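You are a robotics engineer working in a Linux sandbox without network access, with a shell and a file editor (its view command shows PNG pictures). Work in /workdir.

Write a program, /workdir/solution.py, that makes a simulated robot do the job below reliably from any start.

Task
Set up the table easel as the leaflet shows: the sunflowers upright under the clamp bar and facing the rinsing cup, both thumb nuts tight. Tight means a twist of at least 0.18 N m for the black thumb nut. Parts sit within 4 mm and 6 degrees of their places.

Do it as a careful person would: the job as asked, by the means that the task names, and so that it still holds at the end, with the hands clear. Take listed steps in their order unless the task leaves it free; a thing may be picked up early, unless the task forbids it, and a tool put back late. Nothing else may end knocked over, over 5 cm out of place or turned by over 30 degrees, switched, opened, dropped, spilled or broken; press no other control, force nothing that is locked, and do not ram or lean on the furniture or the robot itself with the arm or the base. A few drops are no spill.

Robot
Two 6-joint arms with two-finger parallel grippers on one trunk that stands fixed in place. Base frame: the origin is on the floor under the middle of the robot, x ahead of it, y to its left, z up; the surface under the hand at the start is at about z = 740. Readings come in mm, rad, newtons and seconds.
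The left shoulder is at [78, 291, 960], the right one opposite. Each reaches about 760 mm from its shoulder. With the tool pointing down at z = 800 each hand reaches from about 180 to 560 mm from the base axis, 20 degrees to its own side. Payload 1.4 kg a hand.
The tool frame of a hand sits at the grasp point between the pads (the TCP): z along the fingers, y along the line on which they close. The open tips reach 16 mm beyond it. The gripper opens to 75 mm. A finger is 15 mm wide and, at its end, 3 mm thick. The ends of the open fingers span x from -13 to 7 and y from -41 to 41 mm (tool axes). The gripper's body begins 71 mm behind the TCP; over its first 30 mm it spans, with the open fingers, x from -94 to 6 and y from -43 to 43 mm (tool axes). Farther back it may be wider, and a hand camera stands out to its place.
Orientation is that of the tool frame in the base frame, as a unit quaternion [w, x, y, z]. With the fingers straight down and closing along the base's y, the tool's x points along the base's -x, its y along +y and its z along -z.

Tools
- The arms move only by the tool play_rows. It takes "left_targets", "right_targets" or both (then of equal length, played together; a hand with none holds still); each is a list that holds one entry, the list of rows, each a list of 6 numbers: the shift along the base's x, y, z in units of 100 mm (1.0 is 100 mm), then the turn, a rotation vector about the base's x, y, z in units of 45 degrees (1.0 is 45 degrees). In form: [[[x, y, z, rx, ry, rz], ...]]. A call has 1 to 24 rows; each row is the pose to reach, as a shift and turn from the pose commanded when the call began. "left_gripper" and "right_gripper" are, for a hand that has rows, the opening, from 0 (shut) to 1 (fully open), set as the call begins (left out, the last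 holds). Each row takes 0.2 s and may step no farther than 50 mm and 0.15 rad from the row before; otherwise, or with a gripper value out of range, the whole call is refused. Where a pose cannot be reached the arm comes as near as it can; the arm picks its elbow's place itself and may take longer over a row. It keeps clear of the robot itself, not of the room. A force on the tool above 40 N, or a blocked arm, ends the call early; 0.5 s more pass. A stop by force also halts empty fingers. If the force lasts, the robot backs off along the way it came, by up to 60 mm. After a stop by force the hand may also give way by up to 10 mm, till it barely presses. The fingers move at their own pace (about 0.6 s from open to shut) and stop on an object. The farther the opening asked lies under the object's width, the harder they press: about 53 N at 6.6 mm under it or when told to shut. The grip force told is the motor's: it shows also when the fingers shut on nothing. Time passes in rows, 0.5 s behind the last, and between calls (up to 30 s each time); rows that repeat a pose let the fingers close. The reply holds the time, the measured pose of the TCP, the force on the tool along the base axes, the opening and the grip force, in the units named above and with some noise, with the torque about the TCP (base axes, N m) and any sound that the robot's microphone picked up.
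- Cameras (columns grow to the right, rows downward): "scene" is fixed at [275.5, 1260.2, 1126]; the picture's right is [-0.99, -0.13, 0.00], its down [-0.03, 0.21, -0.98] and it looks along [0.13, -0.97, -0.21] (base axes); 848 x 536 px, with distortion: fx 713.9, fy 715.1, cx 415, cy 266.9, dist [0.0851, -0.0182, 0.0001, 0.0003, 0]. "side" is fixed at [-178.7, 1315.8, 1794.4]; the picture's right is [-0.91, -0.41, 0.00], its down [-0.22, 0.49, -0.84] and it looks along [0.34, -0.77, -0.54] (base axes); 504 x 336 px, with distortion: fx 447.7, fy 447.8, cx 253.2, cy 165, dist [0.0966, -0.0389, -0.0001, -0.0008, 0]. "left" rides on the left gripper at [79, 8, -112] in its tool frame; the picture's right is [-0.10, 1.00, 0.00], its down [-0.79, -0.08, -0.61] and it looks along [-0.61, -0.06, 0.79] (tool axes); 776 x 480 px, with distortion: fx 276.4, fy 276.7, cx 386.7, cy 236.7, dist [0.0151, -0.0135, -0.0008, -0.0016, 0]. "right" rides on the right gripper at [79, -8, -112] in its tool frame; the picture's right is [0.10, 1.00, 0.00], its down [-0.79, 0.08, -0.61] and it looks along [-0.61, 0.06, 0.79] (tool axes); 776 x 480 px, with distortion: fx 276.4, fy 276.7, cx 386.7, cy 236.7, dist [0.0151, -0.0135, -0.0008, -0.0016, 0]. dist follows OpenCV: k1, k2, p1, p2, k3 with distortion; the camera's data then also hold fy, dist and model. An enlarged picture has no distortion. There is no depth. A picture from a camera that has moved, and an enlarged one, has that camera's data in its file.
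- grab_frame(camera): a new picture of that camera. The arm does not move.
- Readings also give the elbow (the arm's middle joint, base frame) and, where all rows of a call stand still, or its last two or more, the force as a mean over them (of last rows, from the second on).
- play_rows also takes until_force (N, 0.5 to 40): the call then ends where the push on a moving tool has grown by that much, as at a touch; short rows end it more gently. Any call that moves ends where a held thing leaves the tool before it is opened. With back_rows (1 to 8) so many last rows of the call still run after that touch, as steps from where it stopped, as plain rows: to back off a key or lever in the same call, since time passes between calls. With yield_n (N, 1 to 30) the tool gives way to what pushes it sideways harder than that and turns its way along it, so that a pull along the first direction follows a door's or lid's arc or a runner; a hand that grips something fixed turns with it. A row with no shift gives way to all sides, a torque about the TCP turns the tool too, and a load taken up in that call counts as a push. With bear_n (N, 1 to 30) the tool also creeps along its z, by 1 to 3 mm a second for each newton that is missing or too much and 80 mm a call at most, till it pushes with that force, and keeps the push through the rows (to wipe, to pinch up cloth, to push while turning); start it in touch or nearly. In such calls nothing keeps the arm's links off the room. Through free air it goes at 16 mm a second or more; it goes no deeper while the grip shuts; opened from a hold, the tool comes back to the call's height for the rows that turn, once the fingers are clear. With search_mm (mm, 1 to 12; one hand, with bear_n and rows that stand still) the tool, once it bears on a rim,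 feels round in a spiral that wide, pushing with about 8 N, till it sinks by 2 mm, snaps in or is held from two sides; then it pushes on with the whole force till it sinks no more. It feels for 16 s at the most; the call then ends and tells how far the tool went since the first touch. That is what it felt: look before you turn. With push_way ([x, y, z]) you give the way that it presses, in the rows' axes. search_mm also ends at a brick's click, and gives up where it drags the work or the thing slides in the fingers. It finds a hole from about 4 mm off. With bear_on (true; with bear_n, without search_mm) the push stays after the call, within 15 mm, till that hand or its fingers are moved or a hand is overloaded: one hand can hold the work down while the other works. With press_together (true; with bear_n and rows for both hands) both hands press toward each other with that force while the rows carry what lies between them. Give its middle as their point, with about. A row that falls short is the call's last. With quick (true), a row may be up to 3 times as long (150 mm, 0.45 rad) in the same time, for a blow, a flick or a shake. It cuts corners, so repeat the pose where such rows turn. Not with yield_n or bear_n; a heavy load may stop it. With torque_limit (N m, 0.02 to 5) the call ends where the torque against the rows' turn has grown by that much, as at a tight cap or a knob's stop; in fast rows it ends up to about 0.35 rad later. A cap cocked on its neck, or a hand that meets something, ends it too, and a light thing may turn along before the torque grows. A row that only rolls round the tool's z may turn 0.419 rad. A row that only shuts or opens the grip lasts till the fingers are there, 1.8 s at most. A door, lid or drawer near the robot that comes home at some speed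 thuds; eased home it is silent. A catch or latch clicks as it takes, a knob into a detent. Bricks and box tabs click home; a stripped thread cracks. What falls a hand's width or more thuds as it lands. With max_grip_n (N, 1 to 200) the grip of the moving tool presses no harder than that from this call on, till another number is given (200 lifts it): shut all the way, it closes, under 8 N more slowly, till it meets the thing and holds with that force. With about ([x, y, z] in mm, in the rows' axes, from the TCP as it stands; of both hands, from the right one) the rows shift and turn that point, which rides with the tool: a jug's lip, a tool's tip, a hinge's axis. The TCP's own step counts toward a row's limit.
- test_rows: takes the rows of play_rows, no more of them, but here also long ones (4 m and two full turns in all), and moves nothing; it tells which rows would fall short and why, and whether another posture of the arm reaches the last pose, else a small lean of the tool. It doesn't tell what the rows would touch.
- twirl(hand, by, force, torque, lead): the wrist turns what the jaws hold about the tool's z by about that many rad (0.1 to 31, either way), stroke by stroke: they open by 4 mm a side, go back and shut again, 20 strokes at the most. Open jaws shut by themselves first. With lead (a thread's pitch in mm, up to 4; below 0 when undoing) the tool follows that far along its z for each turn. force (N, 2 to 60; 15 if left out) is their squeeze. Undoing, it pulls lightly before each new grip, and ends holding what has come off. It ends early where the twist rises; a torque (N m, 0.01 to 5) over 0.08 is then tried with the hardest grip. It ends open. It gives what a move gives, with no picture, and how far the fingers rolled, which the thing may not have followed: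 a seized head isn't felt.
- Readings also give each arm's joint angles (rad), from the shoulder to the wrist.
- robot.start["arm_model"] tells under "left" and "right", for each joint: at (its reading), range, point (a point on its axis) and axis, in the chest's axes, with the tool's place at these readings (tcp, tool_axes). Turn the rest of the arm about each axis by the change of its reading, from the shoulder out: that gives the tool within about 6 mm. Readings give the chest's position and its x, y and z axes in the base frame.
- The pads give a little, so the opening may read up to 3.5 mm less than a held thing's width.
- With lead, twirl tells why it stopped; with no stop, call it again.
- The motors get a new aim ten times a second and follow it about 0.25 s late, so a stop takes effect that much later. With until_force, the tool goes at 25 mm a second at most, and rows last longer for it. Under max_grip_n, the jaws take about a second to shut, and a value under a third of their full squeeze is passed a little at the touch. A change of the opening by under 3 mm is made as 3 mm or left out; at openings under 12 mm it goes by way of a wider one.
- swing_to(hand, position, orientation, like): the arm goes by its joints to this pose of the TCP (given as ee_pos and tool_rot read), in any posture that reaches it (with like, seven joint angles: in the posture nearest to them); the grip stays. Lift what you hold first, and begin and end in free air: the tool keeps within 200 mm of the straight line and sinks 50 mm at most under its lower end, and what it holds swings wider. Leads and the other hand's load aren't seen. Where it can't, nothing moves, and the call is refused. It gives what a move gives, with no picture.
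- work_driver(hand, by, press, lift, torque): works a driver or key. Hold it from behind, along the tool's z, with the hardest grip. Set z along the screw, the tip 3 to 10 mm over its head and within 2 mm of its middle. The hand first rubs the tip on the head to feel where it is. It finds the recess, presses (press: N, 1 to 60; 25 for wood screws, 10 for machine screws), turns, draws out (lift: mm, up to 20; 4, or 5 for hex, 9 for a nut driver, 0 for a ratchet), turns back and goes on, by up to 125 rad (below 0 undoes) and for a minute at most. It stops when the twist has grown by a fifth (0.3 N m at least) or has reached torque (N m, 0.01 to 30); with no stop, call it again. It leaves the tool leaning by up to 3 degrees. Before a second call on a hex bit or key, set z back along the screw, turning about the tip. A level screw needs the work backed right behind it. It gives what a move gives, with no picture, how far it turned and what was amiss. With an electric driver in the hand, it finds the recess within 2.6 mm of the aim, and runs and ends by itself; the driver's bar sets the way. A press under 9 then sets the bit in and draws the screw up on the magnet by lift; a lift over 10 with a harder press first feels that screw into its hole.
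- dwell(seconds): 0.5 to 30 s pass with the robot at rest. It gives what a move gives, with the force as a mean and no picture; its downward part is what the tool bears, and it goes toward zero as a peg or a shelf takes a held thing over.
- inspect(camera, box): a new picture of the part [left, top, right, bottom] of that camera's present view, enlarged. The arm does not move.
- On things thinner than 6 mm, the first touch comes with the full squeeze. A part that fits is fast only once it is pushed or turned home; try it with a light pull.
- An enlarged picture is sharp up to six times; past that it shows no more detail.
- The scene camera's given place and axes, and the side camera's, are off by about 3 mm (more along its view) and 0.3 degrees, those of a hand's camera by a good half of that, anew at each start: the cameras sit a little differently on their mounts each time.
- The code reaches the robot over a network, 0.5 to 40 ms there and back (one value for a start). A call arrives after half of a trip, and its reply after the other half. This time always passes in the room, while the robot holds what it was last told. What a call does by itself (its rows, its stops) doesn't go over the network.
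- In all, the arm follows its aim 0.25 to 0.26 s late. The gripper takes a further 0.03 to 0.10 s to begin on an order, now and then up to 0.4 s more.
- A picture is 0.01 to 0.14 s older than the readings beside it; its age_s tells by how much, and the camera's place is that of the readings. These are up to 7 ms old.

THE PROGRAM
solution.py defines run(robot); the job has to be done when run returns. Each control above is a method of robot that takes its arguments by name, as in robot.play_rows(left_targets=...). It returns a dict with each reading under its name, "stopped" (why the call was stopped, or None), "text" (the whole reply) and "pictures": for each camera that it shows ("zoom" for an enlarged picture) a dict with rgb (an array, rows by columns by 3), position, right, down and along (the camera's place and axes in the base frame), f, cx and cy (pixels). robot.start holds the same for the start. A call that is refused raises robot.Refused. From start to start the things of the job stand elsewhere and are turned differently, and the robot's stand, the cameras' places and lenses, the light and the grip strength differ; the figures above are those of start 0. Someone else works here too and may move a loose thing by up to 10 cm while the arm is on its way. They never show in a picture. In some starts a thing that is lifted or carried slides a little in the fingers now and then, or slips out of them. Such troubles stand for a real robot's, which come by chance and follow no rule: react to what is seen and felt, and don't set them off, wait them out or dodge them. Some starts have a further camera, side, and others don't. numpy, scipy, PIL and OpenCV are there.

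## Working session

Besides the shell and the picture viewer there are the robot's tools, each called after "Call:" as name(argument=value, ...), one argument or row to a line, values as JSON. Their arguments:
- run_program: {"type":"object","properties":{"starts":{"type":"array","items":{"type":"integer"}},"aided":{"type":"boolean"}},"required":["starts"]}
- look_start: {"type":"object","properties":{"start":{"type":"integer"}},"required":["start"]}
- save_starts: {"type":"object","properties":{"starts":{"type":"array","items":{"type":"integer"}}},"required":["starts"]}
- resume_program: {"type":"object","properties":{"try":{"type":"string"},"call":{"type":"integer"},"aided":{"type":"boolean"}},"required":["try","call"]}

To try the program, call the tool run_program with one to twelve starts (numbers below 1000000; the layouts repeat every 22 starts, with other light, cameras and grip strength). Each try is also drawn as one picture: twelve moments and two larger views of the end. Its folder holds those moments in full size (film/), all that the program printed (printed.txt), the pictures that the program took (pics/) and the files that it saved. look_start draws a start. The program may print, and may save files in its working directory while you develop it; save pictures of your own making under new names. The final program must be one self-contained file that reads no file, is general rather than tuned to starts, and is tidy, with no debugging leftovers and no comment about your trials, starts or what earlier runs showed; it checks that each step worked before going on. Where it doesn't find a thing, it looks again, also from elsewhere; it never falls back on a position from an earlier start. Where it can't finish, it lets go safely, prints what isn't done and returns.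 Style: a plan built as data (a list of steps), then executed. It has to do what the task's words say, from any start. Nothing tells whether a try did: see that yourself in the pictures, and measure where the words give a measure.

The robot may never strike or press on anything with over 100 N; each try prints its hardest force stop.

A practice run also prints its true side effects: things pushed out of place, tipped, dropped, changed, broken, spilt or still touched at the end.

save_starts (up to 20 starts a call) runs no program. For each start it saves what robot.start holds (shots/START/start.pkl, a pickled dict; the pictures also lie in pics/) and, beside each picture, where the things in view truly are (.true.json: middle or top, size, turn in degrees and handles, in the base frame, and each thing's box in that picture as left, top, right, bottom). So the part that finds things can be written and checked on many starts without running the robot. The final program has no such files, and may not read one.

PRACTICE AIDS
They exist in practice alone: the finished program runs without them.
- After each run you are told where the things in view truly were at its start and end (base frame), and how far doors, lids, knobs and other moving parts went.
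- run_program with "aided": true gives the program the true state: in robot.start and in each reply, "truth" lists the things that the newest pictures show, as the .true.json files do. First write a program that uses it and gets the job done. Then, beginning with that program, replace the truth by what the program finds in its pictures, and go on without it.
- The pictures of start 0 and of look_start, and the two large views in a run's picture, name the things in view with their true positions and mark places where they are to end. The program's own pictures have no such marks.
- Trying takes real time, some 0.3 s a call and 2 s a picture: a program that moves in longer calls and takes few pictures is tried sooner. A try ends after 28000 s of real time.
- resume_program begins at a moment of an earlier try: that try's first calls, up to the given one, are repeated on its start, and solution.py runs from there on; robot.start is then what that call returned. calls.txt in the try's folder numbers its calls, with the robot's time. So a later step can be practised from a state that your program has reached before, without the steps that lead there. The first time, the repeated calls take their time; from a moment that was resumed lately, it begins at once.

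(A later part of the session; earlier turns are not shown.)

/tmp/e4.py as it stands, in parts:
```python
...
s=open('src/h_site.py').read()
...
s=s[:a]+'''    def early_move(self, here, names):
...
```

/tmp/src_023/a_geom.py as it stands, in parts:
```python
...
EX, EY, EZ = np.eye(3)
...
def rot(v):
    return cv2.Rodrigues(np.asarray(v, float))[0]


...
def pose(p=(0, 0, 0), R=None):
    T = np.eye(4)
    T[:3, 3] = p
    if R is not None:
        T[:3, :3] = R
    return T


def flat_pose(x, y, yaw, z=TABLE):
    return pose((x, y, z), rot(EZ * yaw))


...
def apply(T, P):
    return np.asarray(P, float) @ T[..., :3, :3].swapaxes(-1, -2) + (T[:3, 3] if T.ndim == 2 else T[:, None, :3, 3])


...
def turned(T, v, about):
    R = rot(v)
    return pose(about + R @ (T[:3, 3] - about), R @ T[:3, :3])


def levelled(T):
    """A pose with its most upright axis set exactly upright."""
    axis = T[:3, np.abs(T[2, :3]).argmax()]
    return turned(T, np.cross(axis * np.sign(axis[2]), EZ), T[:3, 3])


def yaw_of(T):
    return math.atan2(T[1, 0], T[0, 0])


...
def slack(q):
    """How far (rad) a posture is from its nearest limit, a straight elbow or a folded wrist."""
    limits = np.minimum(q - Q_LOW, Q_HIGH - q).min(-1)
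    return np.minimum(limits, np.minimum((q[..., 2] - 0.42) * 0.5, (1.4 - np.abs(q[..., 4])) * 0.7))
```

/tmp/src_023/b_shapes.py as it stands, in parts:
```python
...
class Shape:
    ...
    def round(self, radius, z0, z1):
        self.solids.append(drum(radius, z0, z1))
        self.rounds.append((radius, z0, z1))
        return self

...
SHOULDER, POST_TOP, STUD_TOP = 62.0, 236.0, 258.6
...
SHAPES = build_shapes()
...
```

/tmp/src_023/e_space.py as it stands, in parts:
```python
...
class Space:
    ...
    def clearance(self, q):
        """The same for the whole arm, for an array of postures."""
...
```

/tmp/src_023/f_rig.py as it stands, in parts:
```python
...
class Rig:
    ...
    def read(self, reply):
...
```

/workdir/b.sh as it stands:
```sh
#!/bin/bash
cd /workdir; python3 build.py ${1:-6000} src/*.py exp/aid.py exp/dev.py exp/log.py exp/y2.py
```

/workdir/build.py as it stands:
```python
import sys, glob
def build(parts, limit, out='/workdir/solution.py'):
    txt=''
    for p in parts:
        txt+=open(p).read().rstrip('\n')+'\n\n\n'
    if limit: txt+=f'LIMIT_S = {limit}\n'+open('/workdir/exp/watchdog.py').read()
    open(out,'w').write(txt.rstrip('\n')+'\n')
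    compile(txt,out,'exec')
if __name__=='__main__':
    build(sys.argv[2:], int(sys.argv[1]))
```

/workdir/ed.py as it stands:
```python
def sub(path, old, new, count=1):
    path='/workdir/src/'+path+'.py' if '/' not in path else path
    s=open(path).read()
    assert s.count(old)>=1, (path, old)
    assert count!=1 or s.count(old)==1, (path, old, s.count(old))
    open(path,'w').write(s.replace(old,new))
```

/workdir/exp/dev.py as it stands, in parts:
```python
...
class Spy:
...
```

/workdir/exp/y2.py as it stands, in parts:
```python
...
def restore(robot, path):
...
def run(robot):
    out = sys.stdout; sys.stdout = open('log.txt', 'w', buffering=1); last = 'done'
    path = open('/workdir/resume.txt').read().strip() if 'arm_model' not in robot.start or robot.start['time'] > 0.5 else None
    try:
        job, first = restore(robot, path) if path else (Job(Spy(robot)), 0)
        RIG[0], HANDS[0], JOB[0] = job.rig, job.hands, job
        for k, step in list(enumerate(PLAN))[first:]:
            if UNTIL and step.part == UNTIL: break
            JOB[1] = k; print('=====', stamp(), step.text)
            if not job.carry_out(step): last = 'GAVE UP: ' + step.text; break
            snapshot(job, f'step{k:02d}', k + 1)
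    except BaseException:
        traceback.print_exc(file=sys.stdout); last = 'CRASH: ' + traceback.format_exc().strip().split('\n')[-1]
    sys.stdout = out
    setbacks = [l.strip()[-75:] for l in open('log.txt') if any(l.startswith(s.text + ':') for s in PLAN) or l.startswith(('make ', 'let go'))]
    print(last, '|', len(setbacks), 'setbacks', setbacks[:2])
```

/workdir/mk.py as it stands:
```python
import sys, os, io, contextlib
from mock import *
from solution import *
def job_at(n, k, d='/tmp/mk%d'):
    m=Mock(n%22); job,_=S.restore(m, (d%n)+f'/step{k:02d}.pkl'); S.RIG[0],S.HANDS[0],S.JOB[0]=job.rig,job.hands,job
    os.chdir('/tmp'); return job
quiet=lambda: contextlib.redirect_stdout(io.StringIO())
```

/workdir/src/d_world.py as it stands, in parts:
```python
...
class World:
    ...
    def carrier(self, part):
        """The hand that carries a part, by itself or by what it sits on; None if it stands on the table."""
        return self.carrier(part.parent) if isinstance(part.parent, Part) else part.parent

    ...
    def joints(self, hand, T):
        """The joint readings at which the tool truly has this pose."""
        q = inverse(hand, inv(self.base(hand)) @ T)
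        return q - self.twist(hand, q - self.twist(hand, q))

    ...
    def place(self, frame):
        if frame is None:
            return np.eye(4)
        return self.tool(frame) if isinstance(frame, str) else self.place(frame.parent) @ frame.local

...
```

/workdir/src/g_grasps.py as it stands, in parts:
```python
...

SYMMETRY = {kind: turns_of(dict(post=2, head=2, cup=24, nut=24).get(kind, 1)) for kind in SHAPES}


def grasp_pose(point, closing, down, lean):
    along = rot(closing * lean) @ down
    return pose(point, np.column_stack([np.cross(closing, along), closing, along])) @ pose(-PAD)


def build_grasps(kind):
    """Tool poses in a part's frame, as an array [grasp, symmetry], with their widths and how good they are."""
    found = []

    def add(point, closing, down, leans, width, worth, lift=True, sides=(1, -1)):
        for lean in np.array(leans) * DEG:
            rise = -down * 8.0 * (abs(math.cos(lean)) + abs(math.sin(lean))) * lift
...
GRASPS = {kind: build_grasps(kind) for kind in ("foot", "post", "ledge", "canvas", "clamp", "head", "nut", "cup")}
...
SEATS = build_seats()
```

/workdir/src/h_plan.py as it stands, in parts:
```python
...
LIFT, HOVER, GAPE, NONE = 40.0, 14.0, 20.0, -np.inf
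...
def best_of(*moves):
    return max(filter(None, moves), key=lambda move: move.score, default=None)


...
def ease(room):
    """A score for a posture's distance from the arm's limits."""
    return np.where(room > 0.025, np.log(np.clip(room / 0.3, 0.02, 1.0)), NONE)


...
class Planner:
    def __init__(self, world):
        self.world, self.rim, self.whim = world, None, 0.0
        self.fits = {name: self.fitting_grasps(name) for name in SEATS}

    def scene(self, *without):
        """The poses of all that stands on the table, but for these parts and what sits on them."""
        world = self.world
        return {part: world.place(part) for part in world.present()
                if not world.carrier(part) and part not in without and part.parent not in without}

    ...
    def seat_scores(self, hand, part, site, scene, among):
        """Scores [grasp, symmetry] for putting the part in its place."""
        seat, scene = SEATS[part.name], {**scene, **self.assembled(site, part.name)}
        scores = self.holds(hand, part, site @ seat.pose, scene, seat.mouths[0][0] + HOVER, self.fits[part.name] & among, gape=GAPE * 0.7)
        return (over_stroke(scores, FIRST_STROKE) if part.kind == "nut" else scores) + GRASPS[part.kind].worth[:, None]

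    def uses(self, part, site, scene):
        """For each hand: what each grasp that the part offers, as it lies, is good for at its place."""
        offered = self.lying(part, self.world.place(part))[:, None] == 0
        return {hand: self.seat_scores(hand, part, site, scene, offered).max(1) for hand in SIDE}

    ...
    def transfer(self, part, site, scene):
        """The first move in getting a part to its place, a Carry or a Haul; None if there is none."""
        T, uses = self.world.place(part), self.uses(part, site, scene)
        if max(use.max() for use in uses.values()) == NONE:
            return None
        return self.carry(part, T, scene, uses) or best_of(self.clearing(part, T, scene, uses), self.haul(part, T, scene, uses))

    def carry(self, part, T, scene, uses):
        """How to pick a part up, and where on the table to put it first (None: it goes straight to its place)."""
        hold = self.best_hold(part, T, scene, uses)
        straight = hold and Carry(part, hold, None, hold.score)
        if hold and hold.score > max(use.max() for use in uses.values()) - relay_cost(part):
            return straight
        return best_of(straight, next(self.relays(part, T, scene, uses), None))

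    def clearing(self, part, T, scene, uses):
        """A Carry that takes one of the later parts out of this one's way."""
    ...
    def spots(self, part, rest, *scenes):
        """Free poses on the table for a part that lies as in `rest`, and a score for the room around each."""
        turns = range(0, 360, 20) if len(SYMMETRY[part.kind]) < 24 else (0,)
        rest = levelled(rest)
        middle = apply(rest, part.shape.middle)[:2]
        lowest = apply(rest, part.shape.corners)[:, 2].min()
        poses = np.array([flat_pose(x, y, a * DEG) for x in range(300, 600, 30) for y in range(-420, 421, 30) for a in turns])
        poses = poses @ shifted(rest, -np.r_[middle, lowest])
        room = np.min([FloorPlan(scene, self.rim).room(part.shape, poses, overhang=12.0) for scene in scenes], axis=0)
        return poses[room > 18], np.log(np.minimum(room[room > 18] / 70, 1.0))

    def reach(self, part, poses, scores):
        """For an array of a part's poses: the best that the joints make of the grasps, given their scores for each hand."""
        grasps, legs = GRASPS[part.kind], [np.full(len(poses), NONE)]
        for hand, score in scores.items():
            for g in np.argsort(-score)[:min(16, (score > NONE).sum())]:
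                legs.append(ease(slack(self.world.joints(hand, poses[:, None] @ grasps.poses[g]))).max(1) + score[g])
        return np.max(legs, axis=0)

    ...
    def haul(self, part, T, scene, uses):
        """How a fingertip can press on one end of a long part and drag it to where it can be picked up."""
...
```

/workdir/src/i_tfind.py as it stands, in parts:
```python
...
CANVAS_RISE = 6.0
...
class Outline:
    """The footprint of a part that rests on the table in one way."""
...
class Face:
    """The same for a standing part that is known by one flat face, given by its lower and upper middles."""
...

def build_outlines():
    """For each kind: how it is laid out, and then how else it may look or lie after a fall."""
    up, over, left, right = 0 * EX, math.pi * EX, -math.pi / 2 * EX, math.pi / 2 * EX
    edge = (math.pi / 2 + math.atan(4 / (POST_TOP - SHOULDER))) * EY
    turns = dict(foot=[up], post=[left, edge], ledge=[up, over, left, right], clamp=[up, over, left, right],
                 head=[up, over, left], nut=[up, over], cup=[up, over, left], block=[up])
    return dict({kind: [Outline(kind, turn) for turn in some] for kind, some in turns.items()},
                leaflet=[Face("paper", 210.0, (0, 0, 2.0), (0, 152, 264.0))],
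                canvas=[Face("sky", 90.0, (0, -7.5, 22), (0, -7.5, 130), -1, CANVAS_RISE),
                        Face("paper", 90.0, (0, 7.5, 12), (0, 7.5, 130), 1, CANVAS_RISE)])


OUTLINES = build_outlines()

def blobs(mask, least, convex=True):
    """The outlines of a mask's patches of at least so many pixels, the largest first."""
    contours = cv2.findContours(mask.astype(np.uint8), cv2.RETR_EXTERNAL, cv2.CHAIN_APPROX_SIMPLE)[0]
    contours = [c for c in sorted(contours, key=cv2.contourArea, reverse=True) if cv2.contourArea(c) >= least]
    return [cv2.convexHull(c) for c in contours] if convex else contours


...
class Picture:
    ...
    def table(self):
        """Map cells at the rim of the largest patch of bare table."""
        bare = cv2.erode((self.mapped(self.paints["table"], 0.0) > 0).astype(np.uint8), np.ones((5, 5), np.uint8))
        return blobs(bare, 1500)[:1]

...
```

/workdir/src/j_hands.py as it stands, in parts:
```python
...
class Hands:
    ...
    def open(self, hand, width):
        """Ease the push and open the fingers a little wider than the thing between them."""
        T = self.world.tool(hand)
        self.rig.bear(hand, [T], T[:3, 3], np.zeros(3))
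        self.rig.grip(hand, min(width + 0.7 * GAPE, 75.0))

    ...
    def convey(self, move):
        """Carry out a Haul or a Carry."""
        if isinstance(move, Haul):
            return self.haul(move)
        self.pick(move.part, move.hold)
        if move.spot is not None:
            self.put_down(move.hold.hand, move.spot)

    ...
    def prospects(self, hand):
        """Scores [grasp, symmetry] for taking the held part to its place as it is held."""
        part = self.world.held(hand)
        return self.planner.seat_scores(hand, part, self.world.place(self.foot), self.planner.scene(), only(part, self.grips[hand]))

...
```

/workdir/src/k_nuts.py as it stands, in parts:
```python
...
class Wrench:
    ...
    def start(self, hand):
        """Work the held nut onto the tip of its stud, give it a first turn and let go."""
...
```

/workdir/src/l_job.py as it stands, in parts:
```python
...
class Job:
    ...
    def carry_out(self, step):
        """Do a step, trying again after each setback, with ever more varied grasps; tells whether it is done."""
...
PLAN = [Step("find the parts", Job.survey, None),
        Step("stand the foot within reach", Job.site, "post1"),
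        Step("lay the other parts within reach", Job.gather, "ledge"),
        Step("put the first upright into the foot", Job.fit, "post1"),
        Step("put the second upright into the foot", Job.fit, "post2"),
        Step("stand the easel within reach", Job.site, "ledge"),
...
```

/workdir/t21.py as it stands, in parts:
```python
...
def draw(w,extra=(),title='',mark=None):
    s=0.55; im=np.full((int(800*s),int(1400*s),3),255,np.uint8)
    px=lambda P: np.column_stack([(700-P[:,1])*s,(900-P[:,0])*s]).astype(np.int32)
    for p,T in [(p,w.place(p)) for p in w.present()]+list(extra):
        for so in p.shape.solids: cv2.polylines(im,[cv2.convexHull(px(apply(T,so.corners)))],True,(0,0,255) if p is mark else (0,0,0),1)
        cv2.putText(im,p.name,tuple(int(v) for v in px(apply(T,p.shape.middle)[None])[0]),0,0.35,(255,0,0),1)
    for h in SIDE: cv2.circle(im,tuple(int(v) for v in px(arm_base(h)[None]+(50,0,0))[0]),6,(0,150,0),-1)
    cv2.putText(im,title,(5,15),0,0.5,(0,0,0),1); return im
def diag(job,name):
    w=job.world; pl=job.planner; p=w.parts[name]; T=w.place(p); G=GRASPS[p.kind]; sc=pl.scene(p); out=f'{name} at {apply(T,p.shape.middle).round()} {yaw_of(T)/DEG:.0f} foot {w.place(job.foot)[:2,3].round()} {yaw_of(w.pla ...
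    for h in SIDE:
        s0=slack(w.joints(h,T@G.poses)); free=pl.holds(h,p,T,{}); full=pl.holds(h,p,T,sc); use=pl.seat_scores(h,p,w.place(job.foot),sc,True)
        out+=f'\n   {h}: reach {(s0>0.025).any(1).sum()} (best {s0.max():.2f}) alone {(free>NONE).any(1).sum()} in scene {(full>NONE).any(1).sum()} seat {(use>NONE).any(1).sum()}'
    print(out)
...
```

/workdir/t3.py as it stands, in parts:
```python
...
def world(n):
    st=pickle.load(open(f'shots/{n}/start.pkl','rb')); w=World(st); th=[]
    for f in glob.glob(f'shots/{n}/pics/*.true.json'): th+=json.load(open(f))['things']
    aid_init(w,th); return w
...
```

```bash
cd /workdir; cat exp/dev.py | head -70; sleep 480; cat /tmp/mock_all.txt | paste - - | tail -n +8
```

```text
import pickle, time
np.set_printoptions(precision=2, suppress=True, linewidth=170)
class Spy:
    def __init__(s, robot, n=0):
        s._r, s.start, s.n, s.truth, s.last = robot, robot.start, n, {}, None
    def __getattr__(s, k):
        f = getattr(s._r, k)
        if not callable(f) or k == 'Refused': return f
        def call(**kw):
            r = f(**kw); s.n += 1; s.last = r
            if r.get('truth'): s.truth = r['truth']
            if r.get('stopped'): print(f'  [{s.n}] {k} stopped:', r['stopped'])
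            return r
        return call
def save_state(rig, name, extra=None):
    w = rig.world
    d = dict(x=w.x, P=w.P, q=w.q, play=w.play, mount=w.mount, opening=w.opening, n=rig.robot.n, extra=extra,
             lens={k: {a: b for a, b in v.__dict__.items() if a not in ('rgb', 'smooth')} for k, v in w.lens.items()},
             parts={k: {**{a: b for a, b in p.__dict__.items() if a not in ('shape', 'parent')}, 'parent': ('P', p.parent.name) if isinstance(p.parent, Part) else p.parent} for k, p in w.parts.items()},
             drives={h: dict(d.__dict__) for h, d in rig.drives.items()}, wextra={k: v for k, v in w.__dict__.items() if k in ('table',)})
    pickle.dump(d, open(name + '.pkl', 'wb')); print(f'## saved {name} at call {rig.robot.n}')
def load_state(robot, path):
    d = pickle.load(open(path, 'rb'))
    w = World(pickle.load(open('/workdir/shots/0/start.pkl', 'rb')))
    for k in ('x', 'P', 'q', 'play', 'mount', 'opening'): setattr(w, k, d[k])
    w.__dict__.update(d.get('wextra', {}))
    w.lens = {}
    for k, v in d['lens'].items():
        w.lens[k] = View.__new__(View); w.lens[k].__dict__.update(v)
    for k, v in d['parts'].items():
        w.parts[k].__dict__.update(v)
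        if isinstance(v['parent'], tuple): w.parts[k].parent = w.parts[v['parent'][1]]
    rig = Rig(Spy(robot, d['n']), w)
    for h, v in d['drives'].items(): rig.drives[h].__dict__.update(v)
    return rig, d['extra']
def shot(rig, cam, points, name, parts=None, learn=True):
    w = rig.world
    box = None if points is None else w.lens[cam].box(apply(inv(w.camera(cam)), np.array(points, float)))
    if points is not None and box is None: print('  not in view', cam, name); return
    v = rig.picture(cam, box); r = w.see(v, cam, parts) if learn else {}
    cv2.imwrite(f'o_{name}.png', overlay(w, v, cam)); cv2.imwrite(f'r_{name}.png', v.rgb[:, :, ::-1])
    print('  shot', name, cam, {k: round(f.found, 2) for k, f in r.items()})
    return r
def cube(c, r): return np.array(c) + r * np.vstack([np.eye(3), -np.eye(3)])
def rel(w, a, b, point=(0, 0, 0)):
    T = inv(w.place(b)) @ w.place(a); s = np.sqrt(np.diag(w.spread(a, b, apply(w.place(a), point))))
    return f'{apply(T, point)} rot {rotvec(T[:3, :3]) / DEG} sd {s[:3]} {s[3:] / DEG}'
def feel(rig, h):
    r = rig.reply; return f"F {np.array(r[h + '_contact_force'])} M {np.array(r[h + '_ft_torque'])} w {r[h + '_width']} g {r[h + '_grasp_force']} t {r['time']}"
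def goto(rig, h, T, **kw):
    w = rig.world; p = w.held(h); t = time.time()
    sp = Space(w, h, w.opening[h], [(p.shape, p.local)] if p else [])
    q = w.joints(h, T)
    assert slack(q) > 0, (h, q / DEG)
    way = sp.route(w.q[h], q)
    print(f'  route {h} {None if way is None else len(way)} {time.time() - t:.2f}s clear {sp.clearance(np.array([w.q[h], q]))}')
    assert way is not None
    return rig.follow(h, way[1:], **kw)
def aimcam(w, h, eye, target):
    best = None
    for a in np.arange(0, 2 * math.pi, 0.1):
        z = unit(np.array(target, float) - eye); x = unit(np.cross(z, EZ)); R = np.column_stack([x, np.cross(z, x), z]) @ rot(EZ * a) @ rot(-EX * 0.35)
        T = pose(eye, R) @ inv(w.mount[h]); q = w.joints(h, T); s = min(slack(q), 0.3) - 0.02 * abs(wrap(a))
        if best is None or s > best[0]: best = (s, T)
    return best[1]
_load_state = load_state
def load_state(robot, path):
    rig, extra = _load_state(robot, path)
    if type(robot).__name__ == 'Mock': robot.adopt(rig)
    return rig, extra
done | 0 setbacks []	7 541 2771 85
done | 0 setbacks []	8 504 2613 71
done | 0 setbacks []	9 545 2822 79
GAVE UP: tighten the first thumb nut | 8 setbacks ['tighten the first thumb nut: found no way to take the nut to its place', 'tighten the first thumb nut: found no way to take the nut to its place']	10 242 1048 161
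done | 0 setbacks []	11 557 2807 54
done | 0 setbacks []	12 588 2946 89
done | 0 setbacks []	13 524 2721 58
done | 0 setbacks []	14 510 2551 66
done | 0 setbacks []	15 585 2973 75
done | 0 setbacks []	16 517 2581 86
done | 0 setbacks []	17 573 2782 57
done | 0 setbacks []	18 526 2710 54
done | 0 setbacks []	19 575 2885 72
done | 0 setbacks []	20 548 2816 72
```

```bash
cd /workdir; for n in $(seq 0 21); do echo "-- $n: $(grep -c put_down /tmp/mk$n/log.txt) relays $(grep -c '] haul' /tmp/mk$n/log.txt) hauls $(grep -c move_foot /tmp/mk$n/log.txt) moves $(grep EARLY /tmp/mk$n/log.txt | tr '\n' ' ') $(grep SITE /tmp/mk$n/log.txt | tail -1 | sed 's/.*-> //')"; done; grep -E "SITE|=====|grasp|put_down|: " /tmp/mk10/log.txt | cut -c1-220 | head -30
cat > t37.py <<'EOF'
from t21 import *
job=job_at(10,8); diag(job,'nut1'); diag(job,'nut2'); cv2.imwrite('/workdir/v.png',np.vstack([draw(job.world,mark=job.world.parts['nut1']),draw(job_at(10,0).world)]))
EOF
python3 t37.py
```

```text
-- 0: 2 relays 0 hauls 2 moves  ([475. -75. 740.] 150) score -8.1 evals 21 ledge:-2.5 canvas:-0.7 clamp:-1.0 head:-0.7 nut1:-0.9 nut2:-0.6 cup:-0.2
-- 1: 2 relays 1 hauls 1 moves  ([450. -75. 740.] -90) score -15.8 evals 27 ledge:-8.0 canvas:-1.6 clamp:-0.7 head:-1.2 nut1:-0.9 nut2:-3.3 cup:-0.2
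-- 2: 0 relays 0 hauls 1 moves  ([450.  -0. 740.] -90) score -6.0 evals 7 ledge:-0.8 canvas:-0.8 clamp:-1.6 head:-0.8 nut1:-1.1 nut2:-0.9 cup:-0.1
-- 3: 3 relays 0 hauls 1 moves  ([ 500. -175.  740.] -120) score -12.6 evals 7 ledge:-4.2 canvas:-2.7 clamp:-0.6 head:-3.2 nut1:-0.9 nut2:-0.9 cup:-0.1
-- 4: 5 relays 0 hauls 1 moves  ([ 475. -175.  740.] 60) score -14.2 evals 7 ledge:-2.9 canvas:-3.6 clamp:-0.6 head:-0.7 nut1:-0.8 nut2:-3.1 cup:-2.6
-- 5: 2 relays 0 hauls 1 moves  ([ 450. -125.  740.] -180) score -11.9 evals 7 ledge:-4.8 canvas:-1.0 clamp:-0.6 head:-1.5 nut1:-2.9 nut2:-1.0 cup:-0.1
-- 6: 4 relays 0 hauls 1 moves  ([ 450. -150.  740.] 45) score -11.6 evals 7 ledge:-3.6 canvas:-0.2 clamp:-0.4 head:-3.1 nut1:-3.1 nut2:-0.6 cup:-0.7
-- 7: 2 relays 0 hauls 2 moves  ([350. -25. 740.] 90) score -7.2 evals 21 ledge:-1.0 canvas:-0.9 clamp:-0.6 head:-0.8 nut1:-0.9 nut2:-0.8 cup:-0.8
-- 8: 1 relays 0 hauls 1 moves  ([350.  50. 740.] 105) score -10.3 evals 21 ledge:-2.9 canvas:-2.0 clamp:-0.7 head:-0.5 nut1:-0.9 nut2:-0.8 cup:-1.0
-- 9: 3 relays 0 hauls 1 moves  ([350.   0. 740.] 90) score -12.1 evals 19 ledge:-1.3 canvas:-3.2 clamp:-0.6 head:-0.6 nut1:-0.9 nut2:-0.9 cup:-3.2
-- 10: 5 relays 0 hauls 0 moves  ([490.  -6. 740.] -170) score -88.4 evals 3 nut1:-40.0 nut2:-5.4 cup:-3.0
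-- 11: 3 relays 0 hauls 1 moves  ([475. -75. 740.] 150) score -13.6 evals 14 ledge:-2.0 canvas:-4.1 clamp:-3.1 head:-0.7 nut1:-1.3 nut2:-0.6 cup:-0.2
-- 12: 3 relays 1 hauls 1 moves  ([ 474. -150.  740.] -45) score -10.8 evals 7 ledge:-2.9 canvas:-2.5 clamp:-1.5 head:-1.0 nut1:-1.0 nut2:-0.9 cup:-1.0
-- 13: 1 relays 0 hauls 1 moves  ([ 450. -175.  740.] -45) score -9.0 evals 14 ledge:-3.2 canvas:-0.2 clamp:-0.7 head:-1.0 nut1:-0.9 nut2:-0.9 cup:-0.5
-- 14: 1 relays 0 hauls 1 moves  ([350. -25. 740.] 90) score -8.6 evals 14 ledge:-1.0 canvas:-2.6 clamp:-0.8 head:-0.6 nut1:-0.9 nut2:-0.9 cup:-0.4
-- 15: 4 relays 0 hauls 2 moves  ([ 425. -175.  740.] -45) score -8.4 evals 14 ledge:-3.1 canvas:-0.1 clamp:-0.8 head:-1.1 nut1:-0.9 nut2:-0.9 cup:-0.1
-- 16: 0 relays 0 hauls 1 moves  ([450. -50. 740.] -90) score -8.9 evals 28 ledge:-0.7 canvas:-0.9 clamp:-1.7 head:-1.2 nut1:-0.9 nut2:-1.8 cup:-0.1
-- 17: 3 relays 0 hauls 1 moves  ([ 475. -175.  740.] -150) score -13.9 evals 7 ledge:-2.9 canvas:-3.8 clamp:-0.4 head:-3.1 nut1:-2.9 nut2:-0.5 cup:-0.1
-- 18: 0 relays 0 hauls 2 moves  ([425.  75. 740.] -90) score -7.7 evals 14 ledge:-1.4 canvas:-1.4 clamp:-0.7 head:-0.8 nut1:-0.8 nut2:-0.9 cup:-0.1
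-- 19: 4 relays 1 hauls 1 moves    EARLY head Haul -> -4.8  ([ 400. -200.  740.] 45) score -11.8 evals 7 ledge:-2.9 canvas:-2.7 clamp:-1.3 head:-0.7 nut1:-0.9 nut2:-0.6 cup:-2.7
-- 20: 4 relays 0 hauls 0 moves  ([ 420. -152.  740.] -50) score -12.2 evals 12 ledge:-2.9 canvas:-0.5 clamp:-1.3 head:-3.2 nut1:-0.6 nut2:-3.2 cup:-0.5
-- 21: 3 relays 0 hauls 1 moves  ([450. -75. 740.] 150) score -9.7 evals 14 ledge:-2.9 canvas:-0.6 clamp:-1.9 head:-0.7 nut1:-1.3 nut2:-0.6 cup:-0.2
===== [0 0s 765r] find the parts
===== [2 0s 765r] stand the foot within reach
[2 0s 776r] SITE ([490.  -6. 740.] -170) -> ([490.  -6. 740.] -170) score -11.2 evals 9 post1:-1.0 post2:-0.6 ledge:-0.7 canvas:-0.6 clamp:-0.8 head:-3.1 nut1:-3.4 nut2:-0.9 cup:-0.1
===== [2 0s 776r] lay the other parts within reach
[2 0s 785r] SITE ([490.  -6. 740.] -170) -> ([490.  -6. 740.] -170) score -9.6 evals 7 ledge:-0.7 canvas:-0.6 clamp:-0.8 head:-3.1 nut1:-3.4 nut2:-0.9 cup:-0.1
===== [2 0s 785r] put the first upright into the foot
[2 0s 785r] grasp post1 <left pad [ 0. -6. 80.] z [ 0.   0.9 -0.3] tilt 0 s -1.0>
===== [23 0s 786r] put the second upright into the foot
[23 0s 786r] grasp post2 <left pad [ 0. -6. 80.] z [ 0.   0.9 -0.3] tilt 0 s -0.6>
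===== [46 0s 788r] stand the easel within reach
[46 0s 798r] SITE ([490.  -6. 740.] -170) -> ([490.  -6. 740.] -170) score -9.6 evals 7 ledge:-0.7 canvas:-0.6 clamp:-0.8 head:-3.1 nut1:-3.4 nut2:-0.9 cup:-0.1
===== [46 0s 798r] slide the ledge down the uprights
[46 0s 798r] grasp ledge <left pad [ 86. -11.  15.] z [-0.7  0.  -0.7] tilt 0 s -0.7>
===== [89 0s 799r] stand the canvas in the ledge
[89 0s 799r] grasp canvas <right pad [-15.   0. 118.] z [-0.6  0.  -0.8] tilt 0 s -0.6>
===== [112 0s 803r] slide the clamp bar onto the canvas
[112 0s 803r] grasp clamp <right pad [-25. -12.  14.] z [-0.7  0.  -0.7] tilt 0 s -0.8>
===== [143 0s 804r] put the head bar on the studs
[143 0s 805r] grasp head <left pad [ 0.  0. 10.] z [ 0.  0. -1.] tilt 0 s -0.9>
[148 0s 805r] put_down left ([300. -60. 740.] -81)
[160 0s 806r] grasp head <right pad [ 0. -0. 14.] z [-0.7  0.  -0.7] tilt 0 s -0.7>
===== [182 0s 808r] tighten the first thumb nut
[182 0s 808r] grasp nut1 <left pad [ 0.  0. 14.] z [ 0.7  0.2 -0.7] tilt 0 s -3.4>
[187 0s 808r] put_down left ([ 300. -240.  740.] 4)
[198 0s 809r] grasp nut1 <left pad [ 0.  0. 14.] z [ 0.2 -0.7 -0.7] tilt 0 s -3.4>
[203 0s 810r] put_down left ([ 300. -240.  740.] 4)
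[212 0s 810r] grasp nut1 <left pad [ 0.  0. 14.] z [ 0.2 -0.7 -0.7] tilt 0 s -3.4>
[217 0s 810r] put_down left ([ 300. -240.  740.] 4)
[226 0s 810r] grasp nut1 <left pad [ 0.  0. 14.] z [ 0.2 -0.7 -0.7] tilt 0 s -3.4>
[231 0s 810r] put_down left ([ 300. -240.  740.] 4)
nut1 at [405. 419. 746.] 4 foot [490.  -6.] -170
   left: reach 11 (best 0.80) alone 8 in scene 8 seat 2
   right: reach 0 (best -0.09) alone 0 in scene 0 seat 1
nut2 at [538. 354. 746.] -45 foot [490.  -6.] -170
   left: reach 11 (best 0.88) alone 8 in scene 8 seat 3
   right: reach 0 (best -0.09) alone 0 in scene 0 seat 4
```

View /workdir/v.png

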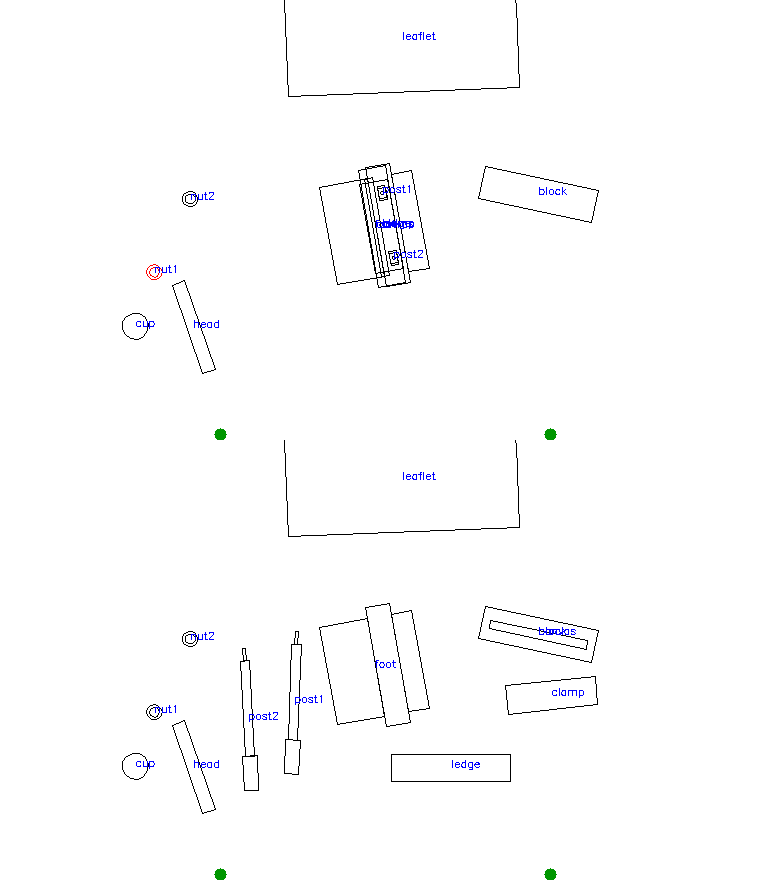

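```bash
cd /workdir; cat > t37.py <<'EOF'
from t21 import *
job=job_at(10,8); w=job.world; pl=job.planner; p=w.parts['nut1']; H=job.hands
site=w.place(job.foot)
print(pl.uses(p,site,pl.scene(p)))
m=pl.transfer(p,site,pl.scene(p)); print(m.spot,m.score,m.hold.index)
with quiet(): H.convey(m)
print(H.prospects(m.hold.hand).max(1), pl.seat_scores('left',p,w.place(job.foot),pl.scene(),True).max(1), w.place(job.foot)-site)
print(slack(w.joints('left',site@SEATS['nut1'].pose@GRASPS['nut'].poses[m.hold.index])).round(3))
EOF
python3 t37.py; grep -n "nut" /tmp/mk10/log.txt | head -20
```

```text
{'left': array([ -inf, -3.02,  -inf,  -inf,  -inf,  -inf,  -inf,  -inf,  -inf,  -inf,  -inf]), 'right': array([-inf, -inf, -inf, -inf, -inf, -inf, -inf, -inf, -inf, -inf, -inf])}
None -3.3833281132548145 1
[ -inf -3.03  -inf  -inf  -inf  -inf  -inf  -inf  -inf  -inf  -inf] [-0.88 -3.03  -inf  -inf  -inf  -inf  -inf  -inf  -inf  -inf  -inf] [[0. 0. 0. 0.]
 [0. 0. 0. 0.]
 [0. 0. 0. 0.]
 [0. 0. 0. 0.]]
[-0.86 -0.78 -0.65 -0.47 -0.24 -0.09 -0.09  0.15  0.27  0.31  0.3   0.23  0.02 -0.09 -0.11 -0.35 -0.55 -0.71 -0.82 -0.89 -0.93 -1.04 -0.97 -0.91]
4:[2 0s 776r] SITE ([490.  -6. 740.] -170) -> ([490.  -6. 740.] -170) score -11.2 evals 9 post1:-1.0 post2:-0.6 ledge:-0.7 canvas:-0.6 clamp:-0.8 head:-3.1 nut1:-3.4 nut2:-0.9 cup:-0.1
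7:[2 0s 785r] SITE ([490.  -6. 740.] -170) -> ([490.  -6. 740.] -170) score -9.6 evals 7 ledge:-0.7 canvas:-0.6 clamp:-0.8 head:-3.1 nut1:-3.4 nut2:-0.9 cup:-0.1
68:[46 0s 798r] SITE ([490.  -6. 740.] -170) -> ([490.  -6. 740.] -170) score -9.6 evals 7 ledge:-0.7 canvas:-0.6 clamp:-0.8 head:-3.1 nut1:-3.4 nut2:-0.9 cup:-0.1
240:===== [182 0s 808r] tighten the first thumb nut
241:[182 0s 808r] grasp nut1 <left pad [ 0.  0. 14.] z [ 0.7  0.2 -0.7] tilt 0 s -3.4>
257:[198 0s 809r] grasp nut1 <left pad [ 0.  0. 14.] z [ 0.2 -0.7 -0.7] tilt 0 s -3.4>
272:[212 0s 810r] grasp nut1 <left pad [ 0.  0. 14.] z [ 0.2 -0.7 -0.7] tilt 0 s -3.4>
287:[226 0s 810r] grasp nut1 <left pad [ 0.  0. 14.] z [ 0.2 -0.7 -0.7] tilt 0 s -3.4>
302:[240 0s 824r] SITE ([490.  -6. 740.] -170) -> ([490.  -6. 740.] -170) score -81.0 evals 3 nut1:-40.0 nut2:-0.9 cup:-0.1
303:tighten the first thumb nut: found no way to take the nut to its place
305:[240 0s 838r] SITE ([490.  -6. 740.] -170) -> ([490.  -6. 740.] -170) score -81.0 evals 3 nut1:-40.0 nut2:-0.9 cup:-0.1
306:tighten the first thumb nut: found no way to take the nut to its place
308:[240 0s 853r] SITE ([490.  -6. 740.] -170) -> ([490.  -6. 740.] -170) score -82.2 evals 3 nut1:-40.0 nut2:-1.9 cup:-0.3
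309:tighten the first thumb nut: found no way to take the nut to its place
311:[240 0s 867r] SITE ([490.  -6. 740.] -170) -> ([490.  -6. 740.] -170) score -83.3 evals 3 nut1:-40.0 nut2:-3.0 cup:-0.4
312:tighten the first thumb nut: found no way to take the nut to its place
314:[240 0s 881r] SITE ([490.  -6. 740.] -170) -> ([490.  -6. 740.] -170) score -84.4 evals 3 nut1:-40.0 nut2:-3.1 cup:-1.4
315:tighten the first thumb nut: found no way to take the nut to its place
317:[240 0s 895r] SITE ([490.  -6. 740.] -170) -> ([490.  -6. 740.] -170) score -83.0 evals 3 nut1:-40.0 nut2:-2.4 cup:-0.6
318:tighten the first thumb nut: found no way to take the nut to its place
```

```bash
cd /workdir && cat > /tmp/e6.py <<'EOF'
from ed import sub
sub('h_plan','''        """Scores [grasp, symmetry] for taking hold of a part at T and raising it, or for the reverse."""
        grasps = GRASPS[part.kind]
''','''        """Scores [grasp, symmetry] for taking hold of a part at T and raising it, or for the reverse.

        Less room will do once the part is in hand, or after failed tries.
        """
        grasps, daring = GRASPS[part.kind], float(bool(self.whim or self.world.carrier(part)))
''')
sub('h_plan',"ease(slack(q).min(0)), NONE)\n        for width","ease(slack(q).min(0) + 0.02 * daring), NONE)\n        for width")
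sub('h_plan',"space.clearance(postures[left]))\n            scores = scores","space.clearance(postures[left]) + daring)\n            scores = scores")
sub('h_plan','''        """The first move in getting a part to its place, a Carry or a Haul; None if there is none."""
        T, uses = self.world.place(part), self.uses(part, site, scene)
        if max(use.max() for use in uses.values()) == NONE:
            return None
        return self.carry(part, T, scene, uses) or best_of(self.clearing(part, T, scene, uses), self.haul(part, T, scene, uses))
''','''        """The first move in getting a part to its place, if there is one; it scores less where that place is barely in reach."""
        T, uses = self.world.place(part), self.uses(part, site, scene)
        access = max(use.max() for use in uses.values())
        if access == NONE:
            return None
        move = self.carry(part, T, scene, uses) or best_of(self.clearing(part, T, scene, uses), self.haul(part, T, scene, uses))
        return move and move._replace(score=move.score + 2.5 * min(access + 1.5, 0.0))
''')
EOF
python3 /tmp/e6.py && ./b.sh 11000; cat /tmp/mock_all.txt | tail -2; (export OMP_NUM_THREADS=1 OPENBLAS_NUM_THREADS=1; nohup timeout 9000 python3 mock.py 10 $(seq 22 65) > /tmp/mock_all.txt 2>&1 &) ; sleep 570; cat /tmp/mock_all.txt | paste - - | cut -c1-250
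```

```text
done | 0 setbacks []
21 571 2922 86
done | 0 setbacks []	10 608 2615 70
done | 0 setbacks []	22 534 2730 59
done | 0 setbacks []	23 561 2707 99
done | 0 setbacks []	24 522 2644 57
done | 0 setbacks []	25 589 2847 72
done | 0 setbacks []	26 583 3046 55
done | 0 setbacks []	27 563 2839 97
```

```bash
cd /workdir && cat > /tmp/e7.py <<'EOF'
from ed import sub
sub('i_tfind','''    up, over, left, right = 0 * EX, math.pi * EX, -math.pi / 2 * EX, math.pi / 2 * EX
''','''    up, left, right = 0 * EX, -math.pi / 2 * EX, math.pi / 2 * EX
''')
sub('i_tfind','''ledge=[up, over, left, right], clamp=[up, over, left, right],
                 head=[up, over, left], nut=[up, over], cup=[up, over, left], block=[up])''','''ledge=[up, left, right], clamp=[up, left, right], head=[up, left],
                 nut=[up], cup=[up, left], block=[up])''')
sub('h_plan',"T @ GRASPS[part.kind].poses[:, :2]","T @ GRASPS[part.kind].poses")
EOF
python3 /tmp/e7.py; sleep 560; cat /tmp/mock_all.txt | paste - - | cut -c1-250 | tail -n +8
```

```text
done | 0 setbacks []	28 550 2752 63
done | 0 setbacks []	29 568 2759 83
done | 0 setbacks []	30 541 2733 56
done | 0 setbacks []	31 546 2824 81
done | 0 setbacks []	32 574 2773 79
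done | 0 setbacks []	33 570 2854 43
done | 0 setbacks []	34 565 2828 69
done | 0 setbacks []	35 522 2702 66
done | 0 setbacks []	36 528 2672 68
```

```bash
sleep 575; cat /tmp/mock_all.txt | paste - - | cut -c1-250 | grep -v "done | 0"; wc -l /tmp/mock_all.txt
```

```text
50 /tmp/mock_all.txt
```

```bash
sleep 575; cat /tmp/mock_all.txt | paste - - | cut -c1-250 | grep -v "done | 0"; wc -l /tmp/mock_all.txt
```

```text
68 /tmp/mock_all.txt
```

```bash
sleep 575; cat /tmp/mock_all.txt | paste - - | cut -c1-250 | grep -v "done | 0"; wc -l /tmp/mock_all.txt
```

```text
86 /tmp/mock_all.txt
```

```bash
sleep 575; cat /tmp/mock_all.txt | paste - - | cut -c1-250 | grep -v "done | 0"; wc -l /tmp/mock_all.txt
```

```text
90 /tmp/mock_all.txt
```

```bash
cd /workdir && ./b.sh 11000 && cat > t38.py <<'EOF'
from t21 import *
out=sys.stdout
for n in map(int,sys.argv[1:]):
  for name,k,o in (('post1',2,1),('post2',3,1),('cup',10,1),('head',8,1),('ledge',5,1)):
    job=job_at(n,k); w=job.world; p=w.parts[name]
    m=apply(p.local,p.shape.middle); ax=p.local[:3,2 if p.kind=='post' else 0]
    p.local=flat_pose(m[0],m[1],math.atan2(ax[1],ax[0]))@OUTLINES[p.kind][o].rest
    if p.kind=='post': p.local=flat_pose(m[0],m[1],math.atan2(ax[1],ax[0]))@OUTLINES[p.kind][o].rest
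    step=next(s for s in PLAN if s.part==name and s.action in (Job.fit,Job.screw))
    sys.stdout=open(f'/tmp/t38_{n}_{name}.log','w',buffering=1); t=time.time()
    S.ATTEMPTS=2; ok=job.carry_out(step); sys.stdout=out
    L=open(f'/tmp/t38_{n}_{name}.log').read().split('\n')
    print(n,name,ok,round(time.time()-t),[l[l.index(']')+2:][:60] for l in L if '] grasp' in l or '] haul' in l][:4],[l[-50:] for l in L if l.startswith(step.text) or 'BUG' in l][:1],flush=True)
EOF
export OMP_NUM_THREADS=1 OPENBLAS_NUM_THREADS=1; timeout 570 python3 t38.py 9 21 3 14 16
```

```text
9 post1 True 2 ['grasp post1 <right pad [-5.  0. 80.] z [0.9 0.  0.5] tilt 0 ', 'grasp post1 <right pad [-4.  0. 80.] z [ 1.   0.  -0.3] tilt'] []
9 post2 True 20 ['grasp foot <left pad [-95.   0.  32.] z [ 0.7  0.  -0.7] til', 'grasp post2 <left pad [ -4.   0. 105.] z [1.  0.  0.3] tilt ', 'grasp post2 <right pad [ -5.   0. 105.] z [ 0.9  0.  -0.5] t'] []
9 cup False 18 [] [' recess: found no way to take the cup to its place']
9 head True 2 ['grasp head <left pad [30. -4.  7.] z [0.6 0.8 0. ] tilt 0 s '] []
9 ledge True 13 ['grasp foot <left pad [95.  0. 32.] z [-0.7  0.  -0.7] tilt 0', 'grasp ledge <right pad [  0. -28.  13.] z [-0.6  0.8  0. ] t', 'grasp ledge <left pad [  0. -28.  13.] z [-0.6  0.8  0. ] ti'] []
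21 post1 True 2 ['grasp post1 <left pad [-4.  0. 80.] z [1.  0.  0.3] tilt 0 s', 'grasp post1 <right pad [ -5.   0. 105.] z [ 0.9  0.  -0.5] t'] []
21 post2 True 1 ['grasp post2 <left pad [ -2.   0. 135.] z [1. 0. 0.] tilt 0 s'] []
21 cup True 1 ['grasp cup <left pad [ 0.  0. 35.] z [ 0.   0.6 -0.8] tilt 0 '] []
21 head True 3 ['grasp head <left pad [ 0. -4.  7.] z [-0.6  0.8  0. ] tilt 0', 'grasp head <right pad [ 0. -1.  7.] z [0. 1. 0.] tilt 0 s -2'] []
21 ledge True 6 ['grasp ledge <right pad [  0. -28.  13.] z [0.6 0.8 0. ] tilt', 'grasp ledge <left pad [-30. -28.  13.] z [-0.6  0.8  0. ] ti'] []
3 post1 True 6 ['haul <left from [474.  18. 773.] to [444.  -8. 773.] z [ 0.1', 'grasp post1 <right pad [-5.  0. 80.] z [0.9 0.  0.5] tilt 0 ', 'grasp post1 <right pad [ -4.   0. 135.] z [ 1.   0.  -0.3] t'] []
3 post2 True 3 ['grasp post2 <left pad [-4.  0. 80.] z [1.  0.  0.3] tilt 0 s', 'grasp post2 <right pad [-5.  0. 80.] z [ 0.9  0.  -0.5] tilt'] []
3 cup True 2 ['grasp cup <left pad [-0.  0. 35.] z [ 0.   0.7 -0.7] tilt 0 '] []
3 head False 11 [] [' studs: found no way to take the head to its place']
3 ledge True 3 ['grasp ledge <right pad [  0. -28.  13.] z [0.6 0.8 0. ] tilt', 'grasp ledge <left pad [-30. -25.  13.] z [0. 1. 0.] tilt 0 s'] []
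14 post1 True 1 ['grasp post1 <left pad [ -2.   0. 170.] z [1. 0. 0.] tilt 0 s'] []
14 post2 True 1 ['grasp post2 <left pad [-4.  0. 80.] z [ 1.   0.  -0.3] tilt '] []
14 cup True 1 ['grasp cup <left pad [ 0.  0. 43.] z [ 0.   0.9 -0.5] tilt 0 '] []
14 head True 2 ['grasp head <left pad [30. -4.  7.] z [0.6 0.8 0. ] tilt 0 s '] []
14 ledge True 14 ['grasp foot <left pad [95.  0. 32.] z [-0.7  0.  -0.7] tilt 0', 'grasp ledge <right pad [  0. -25.  13.] z [0. 1. 0.] tilt 0 ', 'grasp ledge <left pad [  0. -28.  13.] z [-0.6  0.8  0. ] ti'] []
16 post1 True 1 ['grasp post1 <left pad [-5.  0. 80.] z [ 0.9  0.  -0.5] tilt '] []
16 post2 True 22 ['grasp foot <left pad [-95.   0.  32.] z [ 0.7  0.  -0.7] til', 'grasp post2 <left pad [ -2.   0. 135.] z [1. 0. 0.] tilt 0 s', 'grasp post2 <right pad [ -5.   0. 170.] z [ 0.9  0.  -0.5] t'] []
16 cup False 28 [] [' recess: found no way to take the cup to its place']
16 head False 31 [] [' studs: found no way to take the head to its place']
16 ledge True 11 ['grasp foot <left pad [-95.   0.  32.] z [ 0.7  0.  -0.7] til', 'grasp ledge <right pad [ 30. -28.  13.] z [-0.6  0.8  0. ] t'] []
```

```bash
cd /workdir && cat > /tmp/e8.py <<'EOF'
from ed import sub
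s=open('src/a_geom.py').read()
a,b=s.index('def levelled'),s.index('def yaw_of')
open('src/a_geom.py','w').write(s[:a]+s[b:])
sub('g_grasps','''for kind in SHAPES}

''','''for kind in SHAPES}
# The turns in which each kind rests on the table: as it is laid out, and then after a fall.
UPRIGHT, BACKWARD, FORWARD = 0 * EX, -math.pi / 2 * EX, math.pi / 2 * EX
EDGEWAYS = (math.pi / 2 + math.atan(4 / (POST_TOP - SHOULDER))) * EY
RESTS = dict(foot=[UPRIGHT], post=[BACKWARD, EDGEWAYS], ledge=[UPRIGHT, BACKWARD, FORWARD], clamp=[UPRIGHT, BACKWARD, FORWARD],
             head=[UPRIGHT, BACKWARD], nut=[UPRIGHT], cup=[UPRIGHT, BACKWARD], block=[UPRIGHT], canvas=[UPRIGHT])


def levelled(kind, T):
    """A part's pose, turned into the nearest way in which it rests on the table."""
    ups = np.vstack([SYMMETRY[kind][:, :3, :3] @ rot(turn)[2] for turn in RESTS[kind]]) @ T[:3, :3].T
    return turned(T, np.cross(ups[ups[:, 2].argmax()], EZ), T[:3, 3])

''')
sub('h_plan','levelled(rest)','levelled(part.kind, rest)')
s=open('src/i_tfind.py').read()
a,b=s.index('def build_outlines'),s.index('def blobs')
s=s[:a]+'''OUTLINES = dict({kind: [Outline(kind, turn) for turn in turns] for kind, turns in RESTS.items()},
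                leaflet=[Face("paper", 210.0, (0, 0, 2.0), (0, 152, 264.0))],
                canvas=[Face("sky", 90.0, (0, -7.5, 22), (0, -7.5, 130), -1, CANVAS_RISE),
                        Face("paper", 90.0, (0, 7.5, 12), (0, 7.5, 130), 1, CANVAS_RISE)])


'''+s[b:]
open('src/i_tfind.py','w').write(s)
# dev: hide the side camera in some starts
sub('exp/y2.py',"        job, first = restore(robot, path) if path else (Job(Spy(robot)), 0)\n","""        if not path and int(robot.start['pictures']['scene']['rgb'][::50, ::50].sum()) % 2 and type(robot).__name__ != 'Mock':
            robot.start['pictures'].pop('side', None)
        job, first = restore(robot, path) if path else (Job(Spy(robot)), 0)
        last += '' if 'side' in job.world.lens else ' (no side)'
""")
EOF
python3 /tmp/e8.py; grep -n levelled src/*.py; ./b.sh 11000; export OMP_NUM_THREADS=1 OPENBLAS_NUM_THREADS=1; timeout 200 python3 t38.py 21 | cut -c1-100; grep put_down /tmp/t38_21_post1.log; timeout 300 python3 mock.py 4 12; ls *.py | tr '\n' ' '
```

```text
src/g_grasps.py:20:def levelled(kind, T):
src/h_plan.py:235:        rest = levelled(part.kind, rest)
21 post1 True 2 ['grasp post1 <left pad [-4.  0. 80.] z [1.  0.  0.3] tilt 0 s', 'grasp post1 <right
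21 post2 True 1 ['grasp post2 <left pad [ -2.   0. 135.] z [1. 0. 0.] tilt 0 s'] []
21 cup True 1 ['grasp cup <left pad [ 0.  0. 35.] z [ 0.   0.6 -0.8] tilt 0 '] []
21 head True 3 ['grasp head <left pad [ 0. -4.  7.] z [-0.6  0.8  0. ] tilt 0', 'grasp head <right p
21 ledge True 4 ['grasp ledge <right pad [  0. -28.  13.] z [0.6 0.8 0. ] tilt', 'grasp ledge <left 
[7 0s 2r] put_down left ([273. -24. 754.] 102)
done | 0 setbacks []
4 597 3043 57
done | 0 setbacks []
12 589 2864 87
an1.py an2.py an3.py an4.py an5.py ba.py build.py case.py e1.py ed.py k0.py lay.py mk.py mm.py mock.py mont.py off.py ortho.py solution.py st1.py st2.py t1.py t10.py t11.py t12.py t13.py t14.py t15.py t2.py t20.py t21.py t22.py t3.py t30.py t31.py t32.py t33.py t34.py t35.py t36.py t37.py t38.py t4.py t5.py t6.py t7.py t8.py t9.py t_ekf.py 
```

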